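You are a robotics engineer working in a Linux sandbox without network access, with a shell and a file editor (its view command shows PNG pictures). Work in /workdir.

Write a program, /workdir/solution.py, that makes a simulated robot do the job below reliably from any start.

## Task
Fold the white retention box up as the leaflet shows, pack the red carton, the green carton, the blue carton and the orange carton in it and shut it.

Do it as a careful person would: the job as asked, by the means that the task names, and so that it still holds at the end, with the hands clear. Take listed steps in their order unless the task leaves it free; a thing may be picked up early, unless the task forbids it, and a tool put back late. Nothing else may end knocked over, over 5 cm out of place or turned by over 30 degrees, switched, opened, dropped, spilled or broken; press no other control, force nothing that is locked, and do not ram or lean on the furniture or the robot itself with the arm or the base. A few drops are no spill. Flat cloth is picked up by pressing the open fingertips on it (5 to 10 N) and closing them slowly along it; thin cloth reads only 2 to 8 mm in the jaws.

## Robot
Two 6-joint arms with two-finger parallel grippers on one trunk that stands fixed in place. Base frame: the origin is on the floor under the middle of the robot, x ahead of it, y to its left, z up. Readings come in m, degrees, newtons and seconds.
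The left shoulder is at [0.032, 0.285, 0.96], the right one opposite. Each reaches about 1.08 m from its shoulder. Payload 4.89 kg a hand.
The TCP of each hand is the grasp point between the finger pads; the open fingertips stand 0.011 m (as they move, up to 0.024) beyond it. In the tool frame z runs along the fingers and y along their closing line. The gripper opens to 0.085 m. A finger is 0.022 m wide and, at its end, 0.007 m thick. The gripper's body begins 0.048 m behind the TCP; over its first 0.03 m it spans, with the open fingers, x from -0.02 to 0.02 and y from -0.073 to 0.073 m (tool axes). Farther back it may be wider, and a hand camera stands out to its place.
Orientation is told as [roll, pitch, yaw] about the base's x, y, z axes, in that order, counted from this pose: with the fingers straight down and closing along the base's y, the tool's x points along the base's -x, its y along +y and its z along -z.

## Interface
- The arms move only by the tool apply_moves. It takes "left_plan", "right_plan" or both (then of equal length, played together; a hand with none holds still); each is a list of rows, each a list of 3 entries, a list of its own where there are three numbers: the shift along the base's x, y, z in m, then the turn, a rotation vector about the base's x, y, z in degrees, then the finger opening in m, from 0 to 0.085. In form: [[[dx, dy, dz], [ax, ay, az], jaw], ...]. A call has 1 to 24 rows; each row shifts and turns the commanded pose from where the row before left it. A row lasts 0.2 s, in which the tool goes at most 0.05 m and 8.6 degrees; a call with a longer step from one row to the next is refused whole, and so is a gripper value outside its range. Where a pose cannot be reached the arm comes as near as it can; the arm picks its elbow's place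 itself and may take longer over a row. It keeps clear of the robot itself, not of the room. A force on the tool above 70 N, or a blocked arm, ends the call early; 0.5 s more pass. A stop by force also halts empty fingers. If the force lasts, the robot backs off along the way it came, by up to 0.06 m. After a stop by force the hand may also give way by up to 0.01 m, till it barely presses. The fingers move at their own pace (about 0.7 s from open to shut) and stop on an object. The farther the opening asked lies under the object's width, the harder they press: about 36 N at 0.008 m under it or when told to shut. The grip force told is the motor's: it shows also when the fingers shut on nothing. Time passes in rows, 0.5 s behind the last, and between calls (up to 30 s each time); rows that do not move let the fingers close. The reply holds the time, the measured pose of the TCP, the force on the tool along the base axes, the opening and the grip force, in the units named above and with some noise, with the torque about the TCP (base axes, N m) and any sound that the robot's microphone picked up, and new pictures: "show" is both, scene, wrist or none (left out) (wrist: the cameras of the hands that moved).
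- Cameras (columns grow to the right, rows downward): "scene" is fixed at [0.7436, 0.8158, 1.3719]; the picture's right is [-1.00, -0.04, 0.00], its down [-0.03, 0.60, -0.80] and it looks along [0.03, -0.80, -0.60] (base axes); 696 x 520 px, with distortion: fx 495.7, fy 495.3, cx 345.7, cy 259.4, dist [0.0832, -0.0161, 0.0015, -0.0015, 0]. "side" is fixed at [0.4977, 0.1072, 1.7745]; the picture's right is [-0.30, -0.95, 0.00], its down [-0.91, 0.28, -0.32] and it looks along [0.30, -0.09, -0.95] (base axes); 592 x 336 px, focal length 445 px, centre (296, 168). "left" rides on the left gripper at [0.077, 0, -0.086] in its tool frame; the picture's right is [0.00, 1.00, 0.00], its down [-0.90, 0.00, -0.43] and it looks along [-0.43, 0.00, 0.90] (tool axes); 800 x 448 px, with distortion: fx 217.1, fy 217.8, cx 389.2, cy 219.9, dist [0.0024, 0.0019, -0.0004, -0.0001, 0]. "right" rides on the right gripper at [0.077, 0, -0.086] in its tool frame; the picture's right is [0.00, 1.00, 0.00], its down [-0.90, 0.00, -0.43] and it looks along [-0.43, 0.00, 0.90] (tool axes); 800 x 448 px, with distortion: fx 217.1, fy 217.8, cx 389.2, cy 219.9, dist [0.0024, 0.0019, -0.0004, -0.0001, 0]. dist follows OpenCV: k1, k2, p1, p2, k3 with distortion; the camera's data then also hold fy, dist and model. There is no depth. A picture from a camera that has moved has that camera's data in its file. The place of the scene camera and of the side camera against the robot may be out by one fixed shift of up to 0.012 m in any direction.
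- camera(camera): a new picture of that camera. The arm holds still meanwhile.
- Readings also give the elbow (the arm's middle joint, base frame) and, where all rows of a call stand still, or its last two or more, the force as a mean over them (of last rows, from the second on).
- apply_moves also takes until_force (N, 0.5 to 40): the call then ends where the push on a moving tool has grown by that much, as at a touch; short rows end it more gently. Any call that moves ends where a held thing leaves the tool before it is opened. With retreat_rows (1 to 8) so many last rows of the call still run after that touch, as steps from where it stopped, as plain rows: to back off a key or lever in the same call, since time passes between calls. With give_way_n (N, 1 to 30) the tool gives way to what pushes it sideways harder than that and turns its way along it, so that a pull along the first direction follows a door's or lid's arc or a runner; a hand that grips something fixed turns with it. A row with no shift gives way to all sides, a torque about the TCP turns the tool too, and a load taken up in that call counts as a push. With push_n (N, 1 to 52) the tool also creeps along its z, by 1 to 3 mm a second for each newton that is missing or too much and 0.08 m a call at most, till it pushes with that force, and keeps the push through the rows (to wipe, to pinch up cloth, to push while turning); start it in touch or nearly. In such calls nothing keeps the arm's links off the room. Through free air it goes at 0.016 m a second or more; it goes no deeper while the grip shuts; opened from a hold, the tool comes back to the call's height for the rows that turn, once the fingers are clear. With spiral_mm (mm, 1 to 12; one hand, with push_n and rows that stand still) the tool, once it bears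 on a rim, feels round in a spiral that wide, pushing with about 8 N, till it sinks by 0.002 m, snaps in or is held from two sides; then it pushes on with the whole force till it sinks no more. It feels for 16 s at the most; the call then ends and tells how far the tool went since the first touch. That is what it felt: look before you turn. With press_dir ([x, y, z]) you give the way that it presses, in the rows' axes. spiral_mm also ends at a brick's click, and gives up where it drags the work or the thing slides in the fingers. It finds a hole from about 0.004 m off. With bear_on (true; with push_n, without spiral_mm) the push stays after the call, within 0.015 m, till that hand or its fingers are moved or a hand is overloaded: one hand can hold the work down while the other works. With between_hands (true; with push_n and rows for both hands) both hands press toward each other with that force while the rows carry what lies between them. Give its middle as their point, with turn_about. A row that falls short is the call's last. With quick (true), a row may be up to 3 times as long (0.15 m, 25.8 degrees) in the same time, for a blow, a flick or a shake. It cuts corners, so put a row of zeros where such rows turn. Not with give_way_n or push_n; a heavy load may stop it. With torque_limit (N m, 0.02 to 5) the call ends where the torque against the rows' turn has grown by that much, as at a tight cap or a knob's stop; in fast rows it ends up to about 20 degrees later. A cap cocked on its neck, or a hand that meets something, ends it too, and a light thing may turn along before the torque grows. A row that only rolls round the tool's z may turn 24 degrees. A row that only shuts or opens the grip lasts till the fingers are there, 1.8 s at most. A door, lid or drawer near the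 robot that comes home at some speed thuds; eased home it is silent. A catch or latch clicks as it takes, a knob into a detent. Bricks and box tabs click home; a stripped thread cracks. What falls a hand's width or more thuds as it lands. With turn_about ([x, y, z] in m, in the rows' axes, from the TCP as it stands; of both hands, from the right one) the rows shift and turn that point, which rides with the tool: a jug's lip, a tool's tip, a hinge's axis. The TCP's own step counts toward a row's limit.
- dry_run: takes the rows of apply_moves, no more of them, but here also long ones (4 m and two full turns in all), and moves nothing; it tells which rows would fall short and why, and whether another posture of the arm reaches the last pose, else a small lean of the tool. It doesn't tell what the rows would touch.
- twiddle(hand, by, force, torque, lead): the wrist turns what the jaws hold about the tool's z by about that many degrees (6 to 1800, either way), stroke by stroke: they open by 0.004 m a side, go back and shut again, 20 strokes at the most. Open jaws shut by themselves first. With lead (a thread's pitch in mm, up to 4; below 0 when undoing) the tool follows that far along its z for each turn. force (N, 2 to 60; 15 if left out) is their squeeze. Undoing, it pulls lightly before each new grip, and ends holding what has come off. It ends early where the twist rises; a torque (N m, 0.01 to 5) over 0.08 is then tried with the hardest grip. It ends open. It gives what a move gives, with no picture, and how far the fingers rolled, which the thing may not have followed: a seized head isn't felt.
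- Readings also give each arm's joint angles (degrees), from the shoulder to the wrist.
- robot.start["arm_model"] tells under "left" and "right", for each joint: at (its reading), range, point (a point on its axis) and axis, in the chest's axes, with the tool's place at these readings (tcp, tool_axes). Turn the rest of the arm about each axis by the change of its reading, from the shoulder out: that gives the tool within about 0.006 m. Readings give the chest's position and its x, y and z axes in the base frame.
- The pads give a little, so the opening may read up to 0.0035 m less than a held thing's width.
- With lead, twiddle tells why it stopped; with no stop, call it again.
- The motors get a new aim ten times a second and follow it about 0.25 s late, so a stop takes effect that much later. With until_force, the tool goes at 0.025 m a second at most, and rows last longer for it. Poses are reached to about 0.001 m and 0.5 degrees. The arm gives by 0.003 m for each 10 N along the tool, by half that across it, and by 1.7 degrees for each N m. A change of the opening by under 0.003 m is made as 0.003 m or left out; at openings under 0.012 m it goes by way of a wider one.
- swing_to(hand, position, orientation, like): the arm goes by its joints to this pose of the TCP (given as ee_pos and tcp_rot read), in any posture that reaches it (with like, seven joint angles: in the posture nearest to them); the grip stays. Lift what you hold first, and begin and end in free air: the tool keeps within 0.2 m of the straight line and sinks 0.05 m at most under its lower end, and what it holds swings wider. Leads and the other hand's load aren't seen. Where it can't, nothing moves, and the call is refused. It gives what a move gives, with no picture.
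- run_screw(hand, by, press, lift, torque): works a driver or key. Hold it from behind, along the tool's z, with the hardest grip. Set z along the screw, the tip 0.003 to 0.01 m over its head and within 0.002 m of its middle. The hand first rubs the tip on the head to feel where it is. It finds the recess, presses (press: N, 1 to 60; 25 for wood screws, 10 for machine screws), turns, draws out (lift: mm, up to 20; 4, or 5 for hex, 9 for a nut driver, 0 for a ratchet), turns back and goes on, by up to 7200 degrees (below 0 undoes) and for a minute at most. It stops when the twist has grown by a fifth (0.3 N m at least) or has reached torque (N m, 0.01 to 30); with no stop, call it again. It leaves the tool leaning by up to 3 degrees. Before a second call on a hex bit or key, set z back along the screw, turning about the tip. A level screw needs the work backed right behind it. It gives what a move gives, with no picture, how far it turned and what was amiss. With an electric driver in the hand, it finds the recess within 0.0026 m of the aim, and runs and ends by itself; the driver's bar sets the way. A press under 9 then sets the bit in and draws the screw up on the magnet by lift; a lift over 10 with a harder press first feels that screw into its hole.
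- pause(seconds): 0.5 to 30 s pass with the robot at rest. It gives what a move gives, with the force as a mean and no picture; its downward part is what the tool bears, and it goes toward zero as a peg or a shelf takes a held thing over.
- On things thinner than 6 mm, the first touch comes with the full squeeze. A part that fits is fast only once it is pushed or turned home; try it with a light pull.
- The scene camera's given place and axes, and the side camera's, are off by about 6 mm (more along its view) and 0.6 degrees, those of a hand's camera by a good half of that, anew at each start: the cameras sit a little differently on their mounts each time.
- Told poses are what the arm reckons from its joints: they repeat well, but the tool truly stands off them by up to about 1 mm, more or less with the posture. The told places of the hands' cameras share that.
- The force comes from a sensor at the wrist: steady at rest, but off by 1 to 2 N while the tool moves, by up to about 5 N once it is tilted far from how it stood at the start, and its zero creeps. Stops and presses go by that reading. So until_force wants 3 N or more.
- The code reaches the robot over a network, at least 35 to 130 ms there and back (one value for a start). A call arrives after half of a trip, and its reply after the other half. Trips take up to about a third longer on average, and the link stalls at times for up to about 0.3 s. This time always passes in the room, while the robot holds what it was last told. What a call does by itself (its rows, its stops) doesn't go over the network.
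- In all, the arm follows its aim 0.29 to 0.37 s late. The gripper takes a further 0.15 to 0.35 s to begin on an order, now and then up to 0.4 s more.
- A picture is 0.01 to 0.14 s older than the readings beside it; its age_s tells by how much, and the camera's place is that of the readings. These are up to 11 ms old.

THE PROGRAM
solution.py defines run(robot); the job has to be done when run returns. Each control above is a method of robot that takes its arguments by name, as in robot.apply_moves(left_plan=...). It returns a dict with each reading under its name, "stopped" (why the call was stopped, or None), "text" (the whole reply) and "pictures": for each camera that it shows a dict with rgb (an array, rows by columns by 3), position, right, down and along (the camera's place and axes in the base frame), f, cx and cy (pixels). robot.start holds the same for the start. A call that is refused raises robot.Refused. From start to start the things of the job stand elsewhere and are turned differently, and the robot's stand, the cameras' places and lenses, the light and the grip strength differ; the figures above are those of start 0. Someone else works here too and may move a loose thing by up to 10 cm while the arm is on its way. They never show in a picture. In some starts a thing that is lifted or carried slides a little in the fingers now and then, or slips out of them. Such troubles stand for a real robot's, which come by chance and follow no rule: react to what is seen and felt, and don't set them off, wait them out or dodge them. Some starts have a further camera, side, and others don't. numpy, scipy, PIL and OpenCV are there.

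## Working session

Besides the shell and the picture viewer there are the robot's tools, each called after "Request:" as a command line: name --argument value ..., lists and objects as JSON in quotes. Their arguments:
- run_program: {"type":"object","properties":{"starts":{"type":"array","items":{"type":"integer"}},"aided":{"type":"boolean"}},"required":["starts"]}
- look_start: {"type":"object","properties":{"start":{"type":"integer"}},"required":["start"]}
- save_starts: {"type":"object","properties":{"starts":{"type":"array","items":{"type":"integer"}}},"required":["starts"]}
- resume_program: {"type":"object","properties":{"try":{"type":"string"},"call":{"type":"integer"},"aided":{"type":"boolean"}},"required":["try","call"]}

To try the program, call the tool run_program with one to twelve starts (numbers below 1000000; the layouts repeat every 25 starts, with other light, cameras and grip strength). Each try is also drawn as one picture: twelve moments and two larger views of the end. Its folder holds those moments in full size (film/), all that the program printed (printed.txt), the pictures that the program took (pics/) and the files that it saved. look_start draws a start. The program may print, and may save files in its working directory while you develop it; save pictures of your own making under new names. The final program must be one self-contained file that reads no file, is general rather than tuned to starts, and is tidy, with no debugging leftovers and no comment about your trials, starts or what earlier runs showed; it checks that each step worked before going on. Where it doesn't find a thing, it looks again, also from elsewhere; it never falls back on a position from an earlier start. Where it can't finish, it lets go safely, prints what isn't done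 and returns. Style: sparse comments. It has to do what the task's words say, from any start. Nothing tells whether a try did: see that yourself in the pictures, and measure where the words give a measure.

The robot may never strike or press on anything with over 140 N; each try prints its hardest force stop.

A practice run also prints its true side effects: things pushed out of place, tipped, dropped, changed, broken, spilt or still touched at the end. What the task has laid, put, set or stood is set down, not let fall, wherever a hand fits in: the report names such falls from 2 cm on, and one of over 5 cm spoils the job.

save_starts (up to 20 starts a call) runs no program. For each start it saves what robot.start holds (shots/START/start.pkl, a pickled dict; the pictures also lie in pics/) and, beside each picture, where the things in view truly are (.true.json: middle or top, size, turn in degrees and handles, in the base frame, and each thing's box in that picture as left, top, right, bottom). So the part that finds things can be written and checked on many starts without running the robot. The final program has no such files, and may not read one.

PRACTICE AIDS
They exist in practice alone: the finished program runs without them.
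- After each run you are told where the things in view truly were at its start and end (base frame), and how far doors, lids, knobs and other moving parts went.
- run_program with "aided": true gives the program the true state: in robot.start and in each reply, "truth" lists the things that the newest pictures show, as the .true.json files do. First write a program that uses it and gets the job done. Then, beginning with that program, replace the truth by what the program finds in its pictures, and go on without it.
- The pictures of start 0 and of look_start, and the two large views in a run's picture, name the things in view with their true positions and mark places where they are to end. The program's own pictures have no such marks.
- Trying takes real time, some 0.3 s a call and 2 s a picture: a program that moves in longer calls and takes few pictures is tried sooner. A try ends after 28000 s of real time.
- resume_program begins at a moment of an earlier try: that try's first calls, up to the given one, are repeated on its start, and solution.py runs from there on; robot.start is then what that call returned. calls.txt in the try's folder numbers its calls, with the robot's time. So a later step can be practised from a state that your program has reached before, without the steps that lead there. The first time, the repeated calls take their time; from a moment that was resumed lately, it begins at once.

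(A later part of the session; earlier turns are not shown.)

```bash
cd /workdir; cat dev/fold.py
```

```text
def steps(n, *keys):
    keys = np.array(keys, float); a = np.linspace(keys[0, 0], keys[-1, 0], n)
    return np.stack([np.interp(a, keys[:, 0], k) for k in keys.T], 1)
def chain(W, n, *keys): return [W(*k) for k in np.concatenate([np.linspace(p, q, n + 1)[1:] for p, q in zip(keys, keys[1:])])]
def shifted(b, w, d): return w[0] + b.B @ d, w[1], w[2]
def touch(b, p, n, R): return b.at(p + n * (np.abs(n @ R[:, :2]) @ [11, 7]), R)
def bear(b, h, force): b.go({h: [b.by(h, vec(0, 0, 0))]}, still=3, push_n=force, bear_on=True, press_dir=DOWN)
def hold(b, h, x, y, R, force=35):
    b.go({h: [b.at(vec(x, y, 90), R), b.at(vec(x, y, 12), R)]}); bear(b, h, force)
def unhold(b, h, y):
    b.go({h: [b.by(h, vec(0, 0, 20)), b.by(h, vec(0, np.sign(y) * 30, 90)), b.at(vec(0, y, 110), tool(np.sign(y) * 90, 0, np.sign(y) * 10))]})
def work_place(b): return vec(max(b.edge + 56, 620), -20)
def press_point(b, h):
    for x in (0, -60):
        for lean in (8, 14, 20, 26):
            p, R = vec(x, 160 if h == L else -100, 0), tool(180, -lean, 8 * OUT[h])
            if reachable(h, *b.at(p, R)) and reachable(h, *b.at(p + 130 * UP, R)): return p, R
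    raise Halt
def hover(b, grip): b.go({h: [b.at(p + 130 * UP, R)] for h, (p, R) in grip.items()}, still=1)
def place(b, force=8):
    for attempt in range(5):
        grip = {h: press_point(b, h) for h in (L, F)}; hover(b, grip); before = b.c; b.look('place')
        d = work_place(b) - b.c[:2]; yaw = heading(b.B[:, 0])
        if abs(d[0]) < 6 and abs(d[1]) < 12 and abs(yaw) < 2.5: return
        if norm(b.c - before) > 20 and attempt == 0: continue
        b.go({h: [b.at(p + 9 * UP, R)] for h, (p, R) in grip.items()})
        b.go({h: [b.by(h, vec(0, 0, 0))] for h in grip}, still=2, push_n=force, press_dir=DOWN); b.rep('press')
        held = {h: (b.tip(h), b.B.T @ b.pose(h)[1]) for h in grip}
        start = b.c; d += np.clip(0.15 * d, -15, 15); d[0] = max(d[0], b.edge + 35 - min(p[0] for p, R in grip.values()) - start[0]); paths = {L: [], F: []}
        for t in np.linspace(0, 1, 6)[1:]:
            b.c = start + t * vec(*d, 0); b.B = rv(0, 0, yaw * (1 - 1.1 * t))
            for h in paths: paths[h].append(b.at(*held[h]))
        b.go(paths, step=12, turn=3, wait=2, still=2, push_n=force, press_dir=DOWN); b.rep('drag')
        b.go({h: [b.by(h, 70 * UP)] for h in grip})
    raise Halt
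def calibrate(b):
    for az, lean, x, y, z in ((90, 25, 0, 130, 110), (130, -10, 40, 140, 150)):
        b.go({h: [b.at(vec(x, OUT[h] * y + 30, z), tool(OUT[h] * az, 0, OUT[h] * max(lean, 0)))] for h in (L, F)}, still=2); b.look('calibrate')
class Crease:
    def __init__(s, b, out): s.b = b; s.out = vec(out, 0, 0)
    def at(s, r, z, lean):
        return s.b.at(s.out * (91.4 + r) + vec(0, -25, z), tool(180, s.out[0] * lean, -8), 0, (s.out[0] * 11, 0))
    def on(s, a, lean, depth):
        t = max(a, 90 - lean)
        return s.at(53 * cos(a) + 1.5 * sin(a) - depth * cos(t), 1.5 + 53 * sin(a) - 1.5 * cos(a) - depth * sin(t), lean)
def overbend(b, c, first, top):
    path = [c.on(*k) for k in steps(22, *first, (110, 12, 12), (140, 5, 12), (top, 5, 12))]
    b.go({F: [shifted(b, path[0], c.out * 10), *path]}, still=2); b.rep('side', F); b.dwell(3)
    b.go({F: [c.on(130, 8, 12), c.on(110, 10, 12), c.on(80, 10, 12), c.at(40, 90, 5)]})
def tilt(b):
    hold(b, L, 112, 10, tool(90, 0, 10), force=25)
    R = tool(180, -40, -8)
    def W(a, out=0): return b.at(vec(91.4 - 235.8 * cos(a) - out, -25, 235.8 * sin(a)) + R[:, 2] * 20, R, 0, (-11, 0))
    b.go({F: [b.at(vec(-120, -130, 110), tool(180, 0, -10)), shifted(b, W(0, 27), UP * 70), W(-1, 27), W(-1)]})
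    b.go({F: [W(a) for a in np.linspace(0, 42, 8)]}, still=2); b.rep('tilted', F); b.dwell(1.5)
    b.go({F: [W(a) for a in np.linspace(42, 16, 4)[1:]]})
    b.go({L: [b.by(L, UP * 40)]}); b.go({F: [W(8), W(-1)]})
def sides(b):
    tilt(b); R = tool(90, 0, 30); b.go({L: [b.at(vec(0, 30, 90), R)]}, still=1); b.look('tilt')
    hold(b, L, 0, 30, R); b.look('hold')
    overbend(b, Crease(b, -1), [(-8, 40, 14), (60, 25, 12)], 157)
    b.go({F: [b.at(vec(-100, -130, 110), tool(180, 0, -10)), b.at(vec(60, -150, 110), tool(180, 0, -10))]}, still=1); b.look('near side')
    c = Crease(b, 1); b.go({F: [b.at(vec(130, -130, 110), tool(180, 0, -8)), c.at(70, 80, 8)]})
    overbend(b, c, [(20, 8, 15), (55, 8, 12)], 157)
    b.go({F: [b.at(vec(120, -130, 110), tool(180, 0, -10)), b.at(vec(60, -150, 110), tool(180, 0, -10))]}, still=1); b.look('far side')
def ear(b, h, sx, sy, top=146):
    def W(a, jaw, z=33, lead=0):
        d = vec(-sx * sin(a), sy * cos(a), 0)
        return b.at(vec(sx * 91.4, sy * 73.2, z) + 39 * d, tool(90 * sy + sx * sy * (a + lead) + 180 * (sx < 0)), jaw)
    b.go({h: [W(-34, 45, 90), W(-34, 45), W(-34, 6)]}, still=2); b.rep('fork %.1f' % b.width(h), h)
    b.go({h: [W(a, 6, lead=6) for a in np.linspace(-34, top, 23)[1:]]}, still=2); b.rep('ear', h); b.dwell(3)
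    b.go({h: [W(a, 6, lead=k) for a, k in steps(9, (top, 6), (88, 0))[1:]] + [W(88, 25)]}, still=2)
    b.go({h: [W(88, 25, 90)]}, still=1); b.look('ear')
def ears(b):
    ear(b, F, -1, -1); ear(b, F, 1, -1); unhold(b, L, 150)
    b.look('unhold'); hold(b, F, -20, -15, tool(-90, -8, -27)); b.look('hold F')
    ear(b, L, 1, 1); ear(b, L, -1, 1); unhold(b, F, -170)
def lift(b, h, sy, r, x, top):
    R = tool(180, -55)
    def W(a, out=0):
        q = vec(x - out, sy * (76.5 + r * cos(a) + 1.5 * sin(a)), 1.5 + r * sin(a) - 1.5 * cos(a))
        return b.at(q + R[:, 2] * 18, R, 0, (-11, -7 * sy))
    b.go({h: [shifted(b, W(0, 32), UP * 60), W(-2, 32), W(-2)]})
    b.go({h: [W(a) for a in np.linspace(0, top, 14)]}, still=2); b.rep('lifted', h); b.dwell(2)
    b.go({h: [W(a) for a in np.linspace(top, top * 0.4, 5)[1:]] + [W(top * 0.4, 36)]}, still=1); b.look('lift')
def sweep(b, x=-30):
    def W(wall, top, fold, r, lean, gap=0):
        a = np.cumsum([wall, top, fold]); n = vec(0, -sin(a[2]), -cos(a[2]))
        return touch(b, vec(x, -76.5 - cos(a) @ [53.1, 6.8, r], 1.5 + sin(a) @ [53.1, 6.8, r]) + n * (1.5 + gap), n, tool(180, 0, -lean))
    b.go({F: [b.at(vec(-90, -215, 70), tool(180, -25, -35)), W(40, 0, 0, 39, 56, 12), W(44, 0, 0, 39, 56)]})
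    b.go({F: chain(W, 6, (44, 0, 0, 39, 56), (90, 0, 0, 32, 42))}, still=1); b.rep('wall up', F)
    b.go({F: chain(W, 8, (90, 0, 0, 32, 42), (90, 50, 8, 11, 26))}, still=1)
    b.go({F: chain(W, 6, (90, 50, 8, 11, 26), (90, 97, 12, 13, 5))}, still=1); b.rep('top over', F); b.dwell(1.5)
    b.go({F: chain(W, 4, (90, 97, 12, 13, 5), (90, 97, 14, 26, 5), (90, 97, 42, 38, 5))}, still=1); b.rep('down', F); b.dwell(1.5)
    b.go({F: chain(W, 7, (90, 97, 42, 38, 5), (53, 56, 20, 34, 30)) + [W(53, 56, 20, 34, 30, 15)]})
def tuck(b, x=-30):
    def W(y, z, lean, gap, jaw=None): return (*b.at(vec(x, y, z), tool(180, 0, -lean), gap, (0, -gap / 2))[:2], gap if jaw is None else jaw)
    b.go({F: [b.at(vec(x, -115, 125), tool(180, 0, -35), 85)]}, still=3); b.look('sweep')
    b.go({F: [W(-140, 70, 35, 85), W(-118, 36, 35, 85)]})
    b.go({F: [W(-78, 40, 35, 85)]}, step=8, still=1); b.rep('wall', F)
    for z, lean, gap in ((36, 35, 62.3), (31.2, 29.5, 60.3), (27.6, 24, 56.2), (24.8, 18.5, 50.5), (22.6, 13.3, 43.5), (20.8, 8.8, 35.6), (20, 4.6, 27.3), (17, 0, 21)):
        b.go({F: [W(-78, z, lean, gap)]}, step=10, still=1); b.rep('tuck %.1f' % b.width(F), F)
    b.go({F: [W(-78, z, 0, gap, jaw) for z, gap, jaw in steps(8, (17.5, 20, 12), (23, 10, 0))]}, still=1); b.rep('pinch %.1f' % b.width(F), F)
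    b.go({F: [W(-78, 17, 0, 10, 0)]}, step=2, still=1); b.rep('pinch %.1f' % b.width(F), F)
    b.go({F: [b.by(F, vec(0, 0, 0), 30)]}, still=2); b.go({F: [b.by(F, 70 * UP)]})
def seat(b):
    b.go({F: [b.at(vec(-10, -73, 85), tool())]}, still=3); b.look('tucked'); b.go({F: [b.at(vec(-10, -73, 62), tool())]})
    b.go({F: [b.by(F, vec(0, 0, 0))]}, still=4, push_n=40, press_dir=DOWN); b.rep('seated', F)
    b.go({F: [b.by(F, 40 * UP)]})
def front(b):
    hold(b, L, 28, 18, tool(90, 5, 25)); b.look('hold L')
    lift(b, F, -1, 88, -86, 88); sweep(b); tuck(b); seat(b); unhold(b, L, 150); b.look('front')
def back(b):
    hold(b, F, 10, -10, tool(-90, 0, -18)); b.look('hold back')
    b.go({L: [b.at(vec(-150, 200, 110), tool(180, -30, 10))]})
    lift(b, L, 1, 215, -78, 92)
class Lid:
    def __init__(s, b, beta, theta=0):
        s.b = b; s.G = rv(beta + theta - 90, 0, 0); s.o = vec(0, 76.5 + 53.2 * cos(beta), 1.5 + 53.2 * sin(beta))
    def point(s, x, u, n): return s.o + s.G @ vec(x, -n, u)
    def at(s, x, u, n, R, jaw=0, off=(0, 0)): return s.b.at(s.point(x, u, n), s.G @ R, jaw, off)
def wing_fork(b, sx, top=105):
    lid = Lid(b, b.angle['back'])
    def W(a, jaw, u=106, lead=0): return lid.at(sx * (87 + 33 * cos(a)), u, 33 * sin(a), tool(180 - sx * (a + lead), 0, -12 * sin(a)), jaw)
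    b.go({L: [W(0, 70, 215)]}, still=2); b.go({L: [W(0, 70), W(0, 6)]}, still=2); b.rep('fork %.1f' % b.width(L))
    b.go({L: [W(a, 6, lead=6) for a in np.linspace(0, top, 15)[1:]]}, still=2); b.rep('wing'); b.dwell(1.5)
    b.go({L: [W(a, 6, lead=k) for a, k in steps(6, (top, 6), (60, 0))[1:]] + [W(60, 25)]}, still=2)
    b.go({L: [W(60, 25, 215)]}, still=1); b.look('wing fork')
def flap_fork(b, top=105, rest=60):
    lid = Lid(b, b.angle['back'])
    def W(a, jaw, out=0, lead=0):
        R = rv(a + lead, 0, 0) @ tool(180, -30); w = vec(-25, 143, 0) + vec(0, cos(a), sin(a)) * 24 + out * vec(-sin(30), cos(a) * cos(30), sin(a) * cos(30))
        return lid.at(*w, R, jaw)
    b.go({L: [lid.at(0, 240, 20, tool())]})
    b.go({L: [W(0, 60, 45)]}, still=2); b.go({L: [W(0, 60), W(0, 6)]}, still=2); b.rep('fork %.1f' % b.width(L))
    b.go({L: [W(a, 6, lead=6) for a in np.linspace(0, top, 15)[1:]]}, still=2); b.rep('flap'); b.dwell(1.5)
    b.go({L: [W(a, 6, lead=k) for a, k in steps(6, (top, 6), (rest, 0))[1:]] + [W(rest, 25)]}, still=2)
    b.go({L: [W(rest, 25, 45)]}, still=1); b.look('flap fork')
def wing_press(b, sx, top=157):
    beta = b.angle['back']
    def W(beta, x, n, lean): return b.at(Lid(b, beta).point(sx * x, 85, n), tool(180, sx * lean), 0, (sx * 11, 0))
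    def on(a, depth=11): return 87 + (44.7 - depth) * cos(a) + 1.5 * sin(a), (44.7 - depth) * sin(a) - 1.5 * cos(a)
    b.go({L: [W(beta, 130, 100, 8), W(beta, 130, 20, 8)]})
    b.go({L: [W(beta, 108, 20, 8), W(beta, 80, 30, 8)]}, step=8, still=1)
    b.go({L: [W(a, 80, 30, 8) for a in np.linspace(beta, 0, 7)[1:]]}, still=1)
    b.go({L: [W(0, *on(a), 5) for a in np.linspace(112, top, 7)]}, still=2); b.rep('pressed'); b.dwell(3)
    b.go({L: [W(0, *on(a), 5) for a in np.linspace(top, 110, 5)[1:]] + [W(15, 82, 30, 8), W(15, 115, 30, 8), W(15, 115, 110, 8)]}, still=1); b.look('wing press')
def lid_parts(b):
    b.go({L: [b.at(vec(-170, 280, 200), tool(180, -30, 30))]}, still=1); b.look('back')
    wing_fork(b, -1); wing_fork(b, 1); flap_fork(b); wing_press(b, -1); wing_press(b, 1)
    b.go({L: [b.at(vec(-150, 240, 130), tool(180, -30, 10))]})
    lift(b, L, 1, 170, -88.5, 92)
    b.go({L: [b.by(L, vec(-20, 0, 130))], F: [b.by(F, 130 * UP)]}); b.rest(L, F); b.look('folded')
def shut(b):
    def W(beta, theta, u, x, lx, ly, gap=0):
        lid = Lid(b, beta, theta)
        return touch(b, lid.point(x, u, -1.5 - gap), lid.G[:, 1], tool(90, lx, ly))
    def lower(t0, t1, u0=50, u1=50):
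        b.go({L: [W(90, t, u, 0, 0, max(80 - t, 12)) for t, u in steps(2 + (t1 - t0) // 4, (t0, u0), (t1, u1))[1:]]}, still=1); b.rep('lid %d' % t1)
    def pusher(f, h): return b.at(vec(0, 76.5 - f, 54.6 + h), tool(-90, 0, -10), 0, (-11, 0))
    ledge = tool(-90, 0, -45); a = b.angle['back']
    b.go({F: b.via(F, b.at(vec(-15, -90, 120), ledge)), L: [b.at(vec(-170, 260, 220), tool(135, -40)), b.at(vec(-170, 220, 120), tool(90, -60))]}, still=1); b.look('packed')
    b.go({F: [b.at(vec(-15, -73, 64), ledge, 0, (11, 0))]}); bear(b, F, 35); b.look('ledge')
    b.go({L: [W(a, 0, 110, -140, -55, 0, 10), W(a, 0, 110, -74, -55, 0, 28)]})
    b.go({L: chain(W, 8, (a, 0, 110, -74, -55, 0, 15), (90, 0, 100, -74, -50, 10, 0))}, still=1); b.rep('up')
    b.go({L: chain(W, 5, (90, 0, 100, -74, -50, 10), (90, 10, 80, -68, -30, 35), (90, 28, 56, 0, 0, 48))}, still=1); b.look('lid 28')
    lower(28, 42, 56, 56); lower(42, 53, 56, 56)
    b.go({F: [b.by(F, 18 * UP)]}, step=6); b.go({F: [b.by(F, vec(0, -50, 5))]}, still=1); b.look('lid 53')
    lower(53, 68, 56, 48)
    b.go({F: [pusher(195, 18)]}, still=1); b.look('lid 68')
    b.go({F: [pusher(172, 14)]})
    b.go({F: [pusher(162, 10), pusher(150, 6), pusher(138, 5)]}, step=3, still=1); b.rep('flap', F)
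    lower(68, 79, 48, 48)
    b.go({F: [pusher(160, 8)]}, step=8)
    lower(79, 89, 48, 48)
    press = tool(-90, 0, -20)
    b.go({F: [b.at(vec(0, -90, 105), press), b.at(vec(0, -52, 90), press)]})
    b.go({L: [b.by(L, vec(0, 30, 60))]}, still=1); b.look('lid 89')
    b.go({F: [b.at(vec(0, -52, 59.5), press)]}, step=3, still=2); b.rep('home', F); b.dwell(2)
    b.go({F: [b.by(F, 60 * UP)]}, step=5, still=1); b.look('shut')
def push_in(b):
    R = tool(180, -25); far = b.edge + 110 - b.c[0]
    b.go({L: [b.at(vec(0, 200, 200), tool(135))]}); b.rest(L)
    b.go({F: [b.at(vec(-60, -40, 130), tool(-135)), b.at(vec(-125, 0, 100), R), b.at(vec(-108, 0, 22), R, 0, (-11, 0))]})
    b.go({F: [b.at(vec(far - 93, 0, 22), R, 0, (-11, 0))]}, step=8, still=1); b.rep('pushed', F)
    b.go({F: [b.by(F, vec(-25, 0, 0)), b.by(F, vec(-30, 0, 110))]}); b.rest(F); b.look('end', (L, F, 'scene'))
```

```bash
cd /workdir; cat dev/carry.py; echo ------; cat dev/aid.py; echo ------; cat dev/main.py
```

```text
COLOURS = ('red', 'green', 'blue', 'orange')
class Carton:
    def __init__(s, p, yaw, size): s.p = p; s.yaw = yaw; s.size = size
    def distance(s, points):
        q = np.abs((np.atleast_2d(points) - s.p) @ rv(0, 0, s.yaw))[:, :2] - s.size[:2] / 2
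        return norm(np.maximum(q, 0)).min()
class Grasp:
    def __init__(s, carton, hand, quarter, lean):
        az = carton.yaw + 90 * quarter; along = vec(cos(az), sin(az), 0); across = np.cross(UP, along)
        s.hand = hand; s.lean = lean; s.quarter = quarter; s.width = carton.size[1 - quarter % 2]; s.open = min(85, s.width + 20); s.squeeze = s.width - 10
        s.R = tool(az, *lean * along[:2]); s.tip = vec(*carton.p[:2], TABLE + max(carton.size[2] - 14, 4 + 11 * abs(sin(lean)))) - 7 * sin(lean) * along
        s.feet = np.array([s.tip + a * along + k * (s.open / 2 + 8) * across for a in (-11, 0, 11, 25 * sin(lean)) for k in (-1, 1)])
    def at(s, up=0, jaw=None, shift=(0, 0, 0)): return (*tip_at(s.tip + up * UP + shift, s.R, s.width)[:2], s.squeeze if jaw is None else jaw)
    def plain(s): return s.lean == 0 and s.quarter % 2 == 0
def choose_grasp(b, name):
    carton = b.cartons[name]; options = []
    for h in (L, F):
        for quarter in range(4):
            for lean in (0, 12, -12, 24, -24, 34, -34):
                g = Grasp(carton, h, quarter, lean)
                if not all(reachable(h, *g.at(up)) for up in (0, 80)): continue
                room = min([c.distance(g.feet) for n, c in b.cartons.items() if n != name] + [8])
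                options.append((abs(lean) + 30 * (quarter % 2) + 12 * (8 - room) + abs(posture(h, *g.at()[:2])[1]) / 30 + 80 * (OUT[h] * carton.p[1] < 0), g))
    return min(options, key=lambda o: o[0])[1] if options else None
def draw_nearer(b, name):
    h = L if b.cartons[name].p[1] > 0 else F
    home = vec(60, OUT[h] * 420, 0) - b.cartons[name].p * [1, 1, 0]; home /= norm(home); R = tool(OUT[h] * 90, *48 * home[:2])
    def W(up): return tip_at(b.cartons[name].p + (b.cartons[name].size[2] / 2 + up) * UP, R)
    if not reachable(h, *W(60)): raise Halt
    b.go({h: [b.risen(h, 100)]}); b.go({h: b.via(h, W(70))}, still=1); b.spot(name, h)
    if not reachable(h, *W(12)): raise Halt
    b.go({h: [W(40), W(12)]}); b.go({h: [b.by(h, vec(0, 0, 0))]}, still=2, push_n=7, press_dir=DOWN); b.rep('on carton', h)
    b.go({h: [b.by(h, b.B.T @ home * 110)]}, step=10, wait=1, still=1, push_n=7, press_dir=DOWN); b.go({h: [b.by(h, 70 * UP)]}, still=1)
    b.cartons[name].p = b.cartons[name].p + 100 * home; b.spot(name, h)
def pick(b, name):
    for attempt in range(5):
        g = choose_grasp(b, name)
        if not g: draw_nearer(b, name); continue
        h = g.hand; before = b.cartons[name].p
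        b.go({h: [b.risen(h, 100)]}); b.go({h: b.via(h, g.at(80, 85))}, still=1)
        if norm(b.spot(name, h).p - before) > 25: continue
        g = choose_grasp(b, name)
        if not g or g.hand != h: b.rest(h); continue
        print('grasp', name, h, g.quarter, g.lean)
        b.go({h: b.via(h, g.at(40, g.open))}, still=2); b.go({h: [g.at(0, g.open), g.at()]}, step=15, still=2)
        b.rep('grip %.1f' % b.width(h), h)
        if abs(b.width(h) - g.width) < 5: return g
        b.go({h: [g.at(0, g.open)]}, still=2)
    raise Halt
def put_down(b, g, pose, opening):
    h = g.hand
    b.go({h: [shifted(b, pose, 10 * UP)]}, step=20, holding=True, still=1)
    b.go({h: [shifted(b, pose, 3 * DOWN)]}, step=4, holding=True, until_force=4); b.rep('put %.1f' % b.width(h), h)
    b.go({h: [b.by(h, UP * 0.7, opening)]}, still=2)
    b.go({h: [b.by(h, 90 * UP)]}, still=1)
def in_the_way(b, p, margin):
    goal = vec(*work_place(b), TABLE); yaw = heading(b.B[:, 0])
    for t in np.linspace(0, 1, 12):
        q = (p - b.c - t * (goal - b.c)) @ rv(0, 0, yaw * (1 - t))
        if norm(np.maximum(np.abs(q[:2] - [0, 64]) - [145, 254], 0)) < margin: return True
    return False
def park(b, name, g):
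    h = g.hand; here = b.cartons[name].p
    spots = [vec(b.edge + x, OUT[h] * y, here[2]) for x in (90, 180, 270) for y in (400, 470, 540)]
    spots = [p for p in spots if not in_the_way(b, p, 80) and all(norm(c.p - p) > 100 for n, c in b.cartons.items() if n != name)
             and reachable(h, p, tool()) and reachable(h, *g.at(30, shift=p - here))]
    if not spots: raise Halt
    shift = min(spots, key=lambda p: norm(p - here)) - here
    b.go({h: [g.at(28), g.at(28, shift=shift)]}, step=30, holding=True); put_down(b, g, g.at(shift=shift), g.open)
    b.cartons[name].p = here + shift; b.spot(name, h)
def clear_way(b):
    for attempt in range(8):
        names = [n for n, c in b.cartons.items() if in_the_way(b, c.p, 65)]
        if not names: return
        name = max(names, key=lambda n: abs(b.cartons[n].p[1]))
        g = pick(b, name); park(b, name, g); b.rest(g.hand)
    raise Halt
def pack(b):
    slots = {L: [(38, 28), (-38, 28)], F: [(38, -26), (-38, -26)]}
    for name in COLOURS:
        g = pick(b, name)
        while not g.plain(): park(b, name, g); g = pick(b, name)
        h = g.hand; x, y = slots[h].pop(0); z = g.tip[2] - TABLE
        def W(x, y, up, lean=0): return (*b.at(vec(x, y, z + up), tool(180, 0, lean), g.width)[:2], g.squeeze)
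        b.go({h: [g.at(28)]}, step=30, holding=True); lean = 5 if y < 0 else -3; here = b.tip(h)
        way = [W(200, max(here[1], 240), 28), W(200, 240, 28), W(150, 130, 35), W(145, 40, 68)] if h == L else [W(40, -150, 28), W(40, -125, 68)]
        b.go({h: b.via(h, way[0]) + way[1:] + [W(x, y, 68, lean)]}, step=30, holding=True, still=1); b.look('over ' + name, (h,))
        put_down(b, g, W(x, y, 3, lean), g.width + 5); b.look('put ' + name, (h,)); print(name, b.truth[name + ' carton']); del b.cartons[name]
        b.go({h: [b.at(vec(60, 0, 240), tool())]}); b.rest(h)
------
NAMES = {'near': 'left side', 'far': 'right side', 'near front ear': 'left front ear', 'far front ear': 'right front ear', 'near back ear': 'left back ear', 'far back ear': 'right back ear',
         'front': 'front wall', 'top': 'wall top', 'inner': 'inner wall', 'back': 'back wall', 'lid': 'lid', 'near wing': 'left lid wing', 'far wing': 'right lid wing', 'flap': 'lid flap'}
def project(c, P):
    X = (P - np.array(c['position']) * 1000) @ np.array([c['right'], c['down'], c['along']]).T
    z = np.maximum(X[..., 2], 1); x = X[..., 0] / z; y = X[..., 1] / z; k1, k2, p1, p2, k3 = c.get('dist', np.zeros(5)); r = np.minimum(x * x + y * y, 8)
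    g = 1 + k1 * r + k2 * r * r + k3 * r ** 3
    return np.stack([(x * g + 2 * p1 * x * y + p2 * (r + 2 * x * x)) * c['f'] + c['cx'], (y * g + p1 * (r + 2 * y * y) + 2 * p2 * x * y) * c.get('fy', c['f']) + c['cy']], -1)
class Eye(Bot):
    record = []
    def shoot(s, tag, *cams):
        pics = {}
        for c in cams:
            try: pics.update(s.note(s.r.camera(camera=s.real.get(c, c)))['pictures'])
            except s.r.Refused: pass
        if all(pics.values()):
            s.record.append(dict(tag=tag, side=s.side, t=s.last['time_s'], truth=dict(s.truth), c=s.c, B=s.B, last={k: v for k, v in s.last.items() if k.split('_')[0] in (L, F)},
                                 pics={n: {**{k: v for k, v in p.items() if k != 'rgb'}, 'md5': hashlib.md5(np.ascontiguousarray(p['rgb'])).hexdigest()} for n, p in pics.items()}))
            pickle.dump(s.record, open('looks.pkl', 'wb'))
        return pics
    def look(s, tag='', cams=(L, F)):
        pics = s.shoot(tag, *cams)
        b = s.truth['white retention box']; c = s.M @ b['centre'] * 1000
        s.c = vec(c[0], c[1], TABLE); s.B = rv(0, 0, b['yaw'] if s.side > 0 else 180 - b['yaw'])
        swap = lambda n: n if s.side > 0 else n.replace('left', 'X').replace('right', 'left').replace('X', 'right')
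        s.angle = {k: s.truth.get('white retention box ' + swap(n), {'now': 0})['now'] for k, n in NAMES.items()}
        s.rep('look ' + tag)
        return pics
    def carton(s, name):
        t = s.truth[name + ' carton']
        return Carton(s.M @ t['centre'] * 1000, s.side * t['yaw'], vec(66, 36, 21))
    def spot(s, name, h):
        s.shoot('carton ' + name, h); s.cartons[name] = s.carton(name); print(name, s.truth[name + ' carton'])
        return s.cartons[name]
    def survey(s):
        s.rest(L, F); pics = s.shoot('survey', L, F, 'scene', 'side')
        s.mirror(1 if cos(s.truth['white retention box']['yaw']) > 0 else -1); s.look('survey', ())
        s.cartons = {n: s.carton(n) for n in COLOURS}; s.edge = s.r.edge if type(s.r).__name__ == 'Sim' else None
        if s.edge is None:
            found = []
            for h in (L, F):
                x, y = np.meshgrid(np.arange(500, 700.), pics[h]['position'][1] * 1000 + np.arange(-300, 301., 6), indexing='ij')
                u = project(pics[h], np.stack([x, y, 0 * x + TABLE], -1)).astype('f4')
                im = cv2.blur(cv2.remap(pics[h]['rgb'].astype('f4'), u[..., 0], u[..., 1], 1, borderValue=(np.nan,) * 3), (1, 1))
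                g = np.nan_to_num(norm(np.median(im[:-6] - im[6:], 1))); w = np.maximum(g - g.max() / 2, 0) * (abs(np.arange(len(g)) - g.argmax()) < 8)
                found.append(503 + w @ np.arange(len(g)) / w.sum()); print('edge', found[-1], g.max(), np.sort(g)[-20])
            if abs(found[0] - found[1]) > 15: raise Halt
            s.edge = np.mean(found)
------
def run(robot):
    b = Eye(robot)
    try:
        b.survey(); clear_way(b); place(b); calibrate(b); sides(b); ears(b); place(b); front(b); back(b); lid_parts(b); pack(b); shut(b); push_in(b)
    except (Halt, Slipped) as e:
        import traceback; print(traceback.format_exc()[-600:]); b.shoot('halt', L, F, 'scene')
```

```bash
cd /workdir; cat dev/see.py; echo ------; cat dev/tk.py; echo -----; cat dev/data.py; echo ----; cat dev/g5.py; echo ----; cat dev/v1.py; echo ---; cat dev/lay.py; echo ---; cat dev/t3.py; cat dev/r1.py; cat last mont
```

```text
from scipy.optimize import least_squares
def rect(x0, x1, y0, y1): return [(x0, y0), (x1, y0), (x1, y1), (x0, y1)]
def both_ways(half): return half + [(-x, y) for x, y in half[::-1]]
def die_cut():
    """name: (parent, a point on the crease, the way from it into the panel, outline), all in the flat blank."""
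    panels = {'base': (None, (0, 0), (0, 0), rect(-91.4, 91.4, -76.5, 76.5)),
              'front': ('base', (0, -76.5), (0, -1), rect(-92, 92, -129.6, -76.5)),
              'top': ('front', (0, -129.6), (0, -1), rect(-88.5, 88.5, -136.4, -129.6)),
              'inner': ('top', (0, -136.4), (0, -1), both_ways([(88.3, -136.4), (85.5, -186.6), (67, -186.6), (65, -189.8), (36, -189.8), (34, -186.6)])),
              'back': ('base', (0, 76.5), (0, 1), rect(-91.4, 91.4, 76.5, 129.7)),
              'lid': ('back', (0, 129.7), (0, 1), rect(-87, 87, 129.7, 272.7)),
              'flap': ('lid', (0, 272.7), (0, 1), both_ways([(82.5, 272.7), (70.7, 317.5)]))}
    ear = np.array([(94.5, 73.2), (142.5, 73.2), (142.5, 112.5), (132.5, 132.4), (94.5, 132.4)])
    wing = np.array([(87, 136), (95.8, 138), (104.7, 143.7), (113.3, 153), (121.5, 165.3), (129.4, 181), (131.7, 190), (131.7, 248.5), (87, 266)])
    for sx, side in SIDE.items():
        panels[side] = ('base', (sx * 91.4, 0), (sx, 0), rect(sx * 91.4, sx * 144.4, -73.2, 73.2))
        panels[side + ' wing'] = ('lid', (sx * 87, 0), (sx, 0), wing * [sx, 1])
        for sy, end in END.items(): panels[f'{side} {end} ear'] = (side, (0, sy * 73.2), (0, sy), ear * [sx, sy])
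    return panels
SIDE = {-1: 'near', 1: 'far'}; END = {-1: 'front', 1: 'back'}
class Blank:
    """The jointed card. Its state is x, y, yaw, height and then each crease's angle."""
    def __init__(s):
        s.panels = die_cut(); s.names = list(s.panels); s.index = {n: 3 + i for i, n in enumerate(s.names) if i}
        s.map = np.full((1300, 1300), 255, np.uint8); rows = []
        for k, (_, _, _, outline) in enumerate(s.panels.values()):
            P = np.array(outline, float); P = P if cv2.contourArea(P.astype('f4'), True) > 0 else P[::-1]
            cv2.fillPoly(s.map, [np.round(2 * P + 650).astype('i4')], k)
            for a, b in zip(P, np.roll(P, -1, 0)):
                n = int(norm(b - a) / 4); rows += [(k, *a + (b - a) * (i + 0.5) / n, 0, *(b - a) / norm(b - a), 0) for i in range(n)]
        rows = np.array(rows); s.owner = rows[:, 0].astype(int); s.point = rows[:, 1:4]; s.tangent = rows[:, 4:]
        s.beyond = s.label(s.point + 1.2 * np.cross(s.tangent, UP))
    def label(s, q):
        i = np.clip(2 * q[..., :2] + 650.5, 0, 1299).astype(int)
        return s.map[i[..., 1], i[..., 0]]
    def branch(s, name):
        names = [name]
        for n, panel in s.panels.items():
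            if panel[0] in names: names.append(n)
        return np.isin(s.owner, [s.names.index(n) for n in names])
    def frames(s, x):
        hinges = list(s.panels.values())[1:]
        turns = Rot.from_rotvec([vec(out[1], -out[0], 0) * np.radians(a) for (_, _, out, _), a in zip(hinges, x[4:])]).as_matrix()
        R, t = [rv(0, 0, x[2])], [vec(x[0], x[1], x[3] + 1.5)]
        for (parent, p, _, _), turn in zip(hinges, turns):
            k = s.names.index(parent); R.append(R[k] @ turn); t.append(t[k] + (R[k] - R[-1]) @ vec(*p, 0))
        return np.array(R), np.array(t)
    def points(s, frames, i, face):
        R, t = frames; k = s.owner[i]
        return np.einsum('nij,nj->ni', R[k], s.point[i] + np.outer(face, 1.5 * UP)) + t[k]
    def edges(s, x, view, which=True):
        """The borders that a view shows: their numbers, the face that is seen, their points and their normals in the picture."""
        R, t = frames = s.frames(x); eye = np.einsum('kij,ki->kj', R, view.position - t); faces = np.sign(eye[:, 2])
        crease = s.beyond < 255
        i = np.flatnonzero(which & (~crease | (faces[s.owner] != faces[s.beyond * crease]))); face = faces[s.owner[i]]
        P = s.points(frames, i, face); u = view.project(P)
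        along = view.project(P + np.einsum('nij,nj->ni', R[s.owner[i]], s.tangent[i])) - u
        local = np.einsum('kij,kni->knj', R, P - t[:, None]); share = local[..., 2] / (local[..., 2] - eye[:, None, 2] + 1e-9)
        hit = s.label(local + share[..., None] * (eye[:, None] - local)) == np.arange(len(R))[:, None]
        hidden = (hit & (share > 0) & (share < 1) & (share * norm(P - view.position) > 2)).any(0)
        ok = ~hidden & view.sample(view.clear, u).astype(bool) & (norm(along) > 0.25 * view.K[0, 0] / norm(P - view.position))
        n = along[:, ::-1] * [-1, 1] * (view.handed * face / (norm(along) + 1e-9))[:, None]
        return i[ok], face[ok], P[ok], n[ok]
class View:
    """A picture, freed of distortion, with its camera in the working frame."""
    def __init__(s, name, picture, M, mount):
        s.name = name; s.K = np.array([[picture['f'], 0, picture['cx']], [0, picture.get('fy', picture['f']), picture['cy']], [0, 0, 1]])
        s.rgb = cv2.undistort(np.asarray(picture['rgb'], 'f4'), s.K, np.asarray(picture.get('dist', np.zeros(5)), float))
        s.told = M @ picture['position'] * 1000, np.array([picture['right'], picture['down'], picture['along']]) @ M
        s.handed = np.linalg.det(M); s.correct(mount)
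        grey = s.rgb[..., :2].mean(2); s.white = np.percentile(grey, 90)
        dark = cv2.morphologyEx((cv2.blur(s.rgb.max(2), (3, 3)) < 0.3 * s.white).astype('u1'), cv2.MORPH_OPEN, np.ones((9, 9), 'u1'))
        dark[[0, 1, 2, -3, -2, -1]] = dark[:, [0, 1, 2, -3, -2, -1]] = 1
        s.clear = 1 - cv2.dilate(dark, np.ones((11, 11), 'u1')); s.grey = grey / s.white; s.slopes = {}
    def correct(s, mount):
        s.position = s.told[0] + mount[:3] @ s.told[1]; s.axes = rv(*mount[3:]) @ s.told[1]
    def project(s, P):
        X = (P - s.position) @ (s.K @ s.axes).T
        return X[..., :2] / np.maximum(X[..., 2:], 1e-3)
    def sample(s, image, u):
        h, w = image.shape[:2]
        return image[np.clip(u[..., 1] + 0.5, 0, h - 1).astype(int), np.clip(u[..., 0] + 0.5, 0, w - 1).astype(int)]
    def ground(s, u, z):
        ray = np.linalg.solve(s.K @ s.axes, [*u, 1])
        return s.position + ray * (z - s.position[2]) / min(ray[2], -1e-6)
    def slope(s, blur):
        """How steeply the picture darkens, in units of the faintest edge that counts."""
        if blur not in s.slopes:
            g = cv2.GaussianBlur(s.grey, (0, 0), blur); s.slopes[blur] = -np.dstack(np.gradient(g)[::-1]) * np.hypot(blur, 1) / 0.03
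        return s.slopes[blur]
    def agreement(s, u, n, blur):
        g = s.sample(s.slope(blur), u); across = (g * n).sum(-1)
        return s.sample(s.clear, u) * (np.clip(across / 1.5, 0, 1) * (across / (norm(g) + 1e-6)) ** 4 - 0.3)
    def match(s, u, n, reach):
        d = np.arange(-reach - 0.5, reach + 0.6, 0.5); at = (u[:, None] + d[:, None] * n[:, None]).astype('f4'); rows = np.arange(len(u))
        g = cv2.remap(s.slope(0.8), at[..., 0], at[..., 1], cv2.INTER_CUBIC); p = (g * n[:, None]).sum(2); mid = p[:, 1:-1]
        peak = (mid > 1) & (mid >= p[:, 2:]) & (mid > p[:, :-2]) & (mid > 0.8 * norm(g)[:, 1:-1]) & (s.sample(s.clear, at)[:, 1:-1] > 0)
        j = np.where(peak, np.minimum(mid, 3) - 2 * abs(d[1:-1]) / reach, -9).argmax(1); a, b, c = (p[rows, j + k] for k in range(3))
        return peak[rows, j], u + n * (d[j + 1] + 0.25 * (a - c) / np.minimum(a - 2 * b + c, -1e-6))[:, None]
BLANK = Blank()
def agreement(x, views, which=True, blur=1.5):
    total = 0
    for v in views:
        _, _, P, n = BLANK.edges(x, v, which); total += v.agreement(v.project(P), n, blur).sum()
    return total
def scan(x, views, name, angles):
    tries = np.tile(x, (len(angles), 1)); tries[:, BLANK.index[name]] = angles; which = BLANK.branch(name)
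    return max(tries, key=lambda y: agreement(y, views, which, 2.5) - 0.02 * abs(y - x).sum())
def search(x, views, span, yaws, step, keep=1):
    """The best places for the card as it is folded, on a grid around x."""
    grid = np.stack(np.meshgrid(*[np.arange(-r, r + 1., step) for r in span], [0.]), -1).reshape(-1, 3); found = []
    for yaw in yaws:
        y = x.copy(); y[2] += yaw; total = np.zeros(len(grid))
        for v in views:
            _, _, P, n = BLANK.edges(y, v); k = max(1, len(P) // 90)
            total += k * v.agreement(v.project(P[::k] + grid[:, None]), n[::k], 3.5).sum(1)
        y[:2] += grid[total.argmax(), :2]; found.append((total.max(), y))
    return [y for _, y in sorted(found, key=lambda f: -f[0])[:keep]]
def refine(x, views, spread, reaches=(9, 6, 4, 3, 2), mounts=None):
    """Fits the state, and the cameras' mounts if given, to the edges; spread tells how far each figure may be off."""
    def project(z, seen):
        frames = BLANK.frames(z[:len(x)])
        if mounts is not None:
            for v in views: v.correct(z[len(x):].reshape(-1, 6)[list(mounts).index(v.name)])
        return np.concatenate([((v.project(BLANK.points(frames, i, face)) - u) * n).sum(1) for v, i, face, n, u in seen] + [[]])
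    z = prior = x.copy()
    if mounts is not None: z = prior = np.concatenate([x, *mounts.values()]); spread = np.r_[spread, np.tile([3, 3, 3, 0.4, 0.4, 0.4], len(mounts))]
    free = np.flatnonzero(spread); info = np.diag(spread[free] ** -2.); H = info
    for reach in reaches:
        seen = []
        for v in views:
            i, face, P, n = BLANK.edges(z[:len(x)], v)
            if len(i):
                ok, u = v.match(v.project(P), n, reach); seen.append((v, i[ok], face[ok], n[ok], u[ok]))
        nudged = [project(z + 0.01 * np.eye(len(z))[k], seen) for k in free]; r = project(z, seen); J = (np.transpose(nudged) - r[:, None]) / 0.01
        change = np.zeros(len(free))
        for _ in range(6):
            w = 0.5 / (1 + ((r + J @ change) / (0.25 * reach)) ** 2); H = J.T @ (w[:, None] * J) + info
            change = -np.linalg.solve(H, J.T @ (w * r) + info @ (z - prior)[free])
        z = z.copy(); z[free] += change; project(z, [])
    if mounts is not None: mounts.update(zip(mounts, z[len(x):].reshape(-1, 6)))
    error = np.zeros(len(z)); error[free] = np.sqrt(np.diag(np.linalg.inv(H)))
    return z[:len(x)], error[:len(x)]
def support(x, views, which=True):
    """How many of the borders that should show are there, and how many should."""
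    good = total = 0
    for v in views:
        i, _, P, n = BLANK.edges(x, v, which); total += len(i)
        if len(i): good += v.match(v.project(P), n, 1.5)[0].sum()
    return good, total
def spreads(place=10, turn=3, height=0, rest=0.7, **loose):
    s = np.r_[place, place, turn, height, np.full(14, rest)]
    for n, v in loose.items(): s[BLANK.index[n]] = v
    return s
def locate(x, views, span, yaws, step=10):
    tries = [refine(y, views, spreads(20, 5, rest=0))[0] for y in search(x, views, span, yaws, step, 5)]
    return max(tries, key=lambda y: support(y, views)[0])
------
exec(open('core.py').read() + open('see.py').read()); del print
import data, time
from camlib import load
NAMES = {'near': 'left side', 'far': 'right side', 'near front ear': 'left front ear', 'far front ear': 'right front ear', 'near back ear': 'left back ear', 'far back ear': 'right back ear',
         'front': 'front wall', 'top': 'wall top', 'inner': 'inner wall', 'back': 'back wall', 'lid': 'lid', 'near wing': 'left lid wing', 'far wing': 'right lid wing', 'flap': 'lid flap'}
def true_state(truth, side):
    b = truth['white retention box']; x = np.zeros(18); x[:4] = b['centre'][0] * 1000, side * b['centre'][1] * 1000, b['yaw'] if side > 0 else (360 - b['yaw']) % 360 - 180, 740
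    swap = lambda n: n if side > 0 else n.replace('left', 'X').replace('right', 'left').replace('X', 'right')
    for k, n in NAMES.items(): x[BLANK.index[k]] = truth.get('white retention box ' + swap(n), {'now': 0})['now']
    return x
def draw(x, v, scale=1):
    im = cv2.resize(v.rgb[..., ::-1].astype('u1'), None, fx=scale, fy=scale); i, _, P, n = BLANK.edges(x, v)
    if len(i):
        ok, _ = v.match(v.project(P), n, 1.5)
        for u, o in zip(v.project(P), ok): cv2.circle(im, tuple(np.round((u + .5) * scale * 8 - 4).astype(int).tolist()), 9, (0, 255, 0) if o else (0, 0, 255), -1, cv2.LINE_AA, 3)
    return im
def sheet(ims, cols):
    while len(ims) % cols: ims.append(ims[0] * 0)
    cv2.imwrite('../tmp/a.png', np.vstack([np.hstack(ims[i:i + cols]) for i in range(0, len(ims), cols)]))
def views(r, mounts, names=(L, F)): return [View(n, p, np.diag([1., r['side'], 1]), mounts[n]) for n, p in r['pics'].items() if n in names and p['position'][2] > 0.775]
-----
import pickle, glob, cv2, hashlib, numpy as np, os
def looks(run):
    d = glob.glob('/workdir/runs/%s*' % run)[0]; R = pickle.load(open(d + '/looks.pkl', 'rb')); idx = {}
    for f in glob.glob(d + '/pics/*.png'):
        im = np.ascontiguousarray(cv2.imread(f)[..., ::-1]); idx[hashlib.md5(im).hexdigest()] = im
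    for r in R:
        for p in r['pics'].values(): p['rgb'] = idx[p['md5']]
    return R
----
from tk import *
from lay import layout
for s in range(25):
    o = pickle.load(open(f'/workdir/shots/{s}/start.pkl', 'rb')); t = time.time()
    V = [View(n, o['pictures'][n], np.eye(3), np.zeros(6)) for n in (L, F)]
    x = np.zeros(18); x[:4] = 790, 0, 0, 740
    y = locate(x, V, (150, 300), np.arange(0, 360, 4)); tr = true_state(layout(s), 1); d = y[:3] - tr[:3]; d[2] = (d[2] + 180) % 360 - 180
    print(s, d, support(y, V), '%.1fs' % (time.time() - t))
----
import data, cv2, numpy as np, sys
R = data.looks(sys.argv[1]); print([(i, r['tag']) for i, r in enumerate(R)]) if len(sys.argv) < 4 else 0
ims = []
for i in eval(sys.argv[2]):
    for n, p in R[i]['pics'].items():
        im = cv2.resize(p['rgb'][..., ::-1], (520, 291), interpolation=cv2.INTER_AREA); cv2.putText(im, '%d %s %s' % (i, R[i]['tag'], n), (3, 14), 0, .5, (0, 255, 255)); ims.append(im)
while len(ims) % 3: ims.append(ims[0] * 0)
cv2.imwrite('../tmp/a.png', np.vstack([np.hstack(ims[i:i + 3]) for i in range(0, len(ims), 3)]))
---
import json, glob, numpy as np, cv2
def layout(s):
    T = {}
    for f in glob.glob(f'/workdir/shots/{s}/pics/*.true.json'):
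        t = json.load(open(f)); t = t.get('things', t) if isinstance(t, dict) else t
        for x in t: T[x['name']] = x
    return T
if __name__ == '__main__':
    import rep
    T = layout(19); print([(k, {a: b for a, b in v.items() if a != 'name'}) for k, v in T.items() if 'retention box ' not in k])
    ims = []
    for s in range(25):
        T = layout(s); im = np.full((170, 310, 3), 60, np.uint8)
        px = lambda P: np.round(np.c_[155 - P[:, 1] / 4.2, 170 - (P[:, 0] - 500) / 4.2] * 16).astype(int)
        def poly(P, c, yaw, col):
            a = np.radians(yaw); B = np.array([[np.cos(a), -np.sin(a)], [np.sin(a), np.cos(a)]]); cv2.fillPoly(im, [px(np.array(P) @ B.T + np.array(c[:2]) * 1000)], col, cv2.LINE_AA, 4)
        b = T['white retention box']
        for p in rep.PAN.values(): poly(p[3], b['centre'], b['yaw'], (220, 220, 220))
        for n, col in rep.COL.items():
            c = T.get(n + ' carton')
            if c: poly(rep.rect(-33, 33, -18, 18), c['centre'], c['yaw'], tuple(int(255 * x) for x in col[::-1]))
        for k, v in T.items():
            if 'leaflet' in k:
                c = v.get('centre', v.get('middle')); poly(rep.rect(-v['size'][0] * 500, v['size'][0] * 500, -v['size'][1] * 500, v['size'][1] * 500), c, v.get('yaw', 0), (150, 170, 170))
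        for y in (420, -420): cv2.circle(im, tuple((px(np.array([[60, y]]))[0] // 16).tolist()), int(875 / 4.2), (0, 200, 200))
        cv2.putText(im, str(s), (3, 14), 0, .5, (0, 255, 255)); im[-1] = 0; im[:, -1] = 0; ims.append(im)
    cv2.imwrite('../tmp/a.png', np.vstack([np.hstack(ims[i:i + 5]) for i in range(0, 25, 5)]))
---
import rep, time, numpy as np, pickle, sys
from lay import layout
T = layout(int(sys.argv[1])); b = T['white retention box']
kw = dict(mu=0.9, mut=0.4, box=(*b['centre'][:2], b['yaw']), cartons={n: (*T[n + ' carton']['centre'][:2], T[n + ' carton']['yaw']) for n in rep.COL})
S, ns = rep.play((sys.argv[3] if len(sys.argv) > 3 else 'core.py fold.py carry.py aid.py main.py').split(), **{**kw, **(eval('dict(%s)' % sys.argv[2]) if len(sys.argv) > 2 else {})})
t = time.time(); ns['run'](S); print('%.0f s sim, %.0f s real, %d calls, gap %.3f' % (S.d.time, time.time() - t, S.calls, S.gap), S.touch, getattr(S, 'hgap', None), {k: round(float(v)) for k, v in S.minq.items()})
pickle.dump(S.frames, open('../tmp/frames.pkl', 'wb'))
def run(robot):
    b = Eye(robot)
    try:
        b.survey(); pack(b); shut(b); push_in(b)
    except (Halt, Slipped) as e:
        import traceback; print(traceback.format_exc()[-600:])
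#!/bin/bash
d=$(ls -dt /workdir/runs/* | head -1); echo $d; date; cut -c1-${1:-230} $d/log.txt
#!/usr/bin/env python
import sys, glob, cv2, numpy as np, os
d = max(glob.glob('/workdir/runs/*'), key=os.path.getmtime)
pat = sys.argv[1]; crop = eval(sys.argv[2]) if len(sys.argv) > 2 else None; cols = int(sys.argv[3]) if len(sys.argv) > 3 else 4; sc = float(sys.argv[4]) if len(sys.argv) > 4 else 1
fs = sorted(glob.glob(pat if pat.startswith('/') else d + '/pics/' + pat + '.png'))
if len(sys.argv) > 5: fs = eval('fs' + sys.argv[5])
ims = []
for f in fs:
    im = cv2.imread(f)
    if crop: im = im[crop[1]:crop[3], crop[0]:crop[2]]
    im = cv2.resize(im, None, fx=sc, fy=sc, interpolation=cv2.INTER_AREA if sc < 1 else cv2.INTER_CUBIC)
    im = (255 * (im / 255.) ** 0.7).astype(np.uint8); cv2.putText(im, os.path.basename(f)[:-4], (3, 14), 0, .45, (0, 255, 255)); ims.append(im)
H = max(i.shape[0] for i in ims); W = max(i.shape[1] for i in ims)
ims = [cv2.copyMakeBorder(i, 0, H - i.shape[0], 0, W - i.shape[1], 0) for i in ims]
while len(ims) % cols: ims.append(ims[0] * 0)
cv2.imwrite('/workdir/tmp/a.png', np.vstack([np.hstack(ims[i:i + cols]) for i in range(0, len(ims), cols)]))
```

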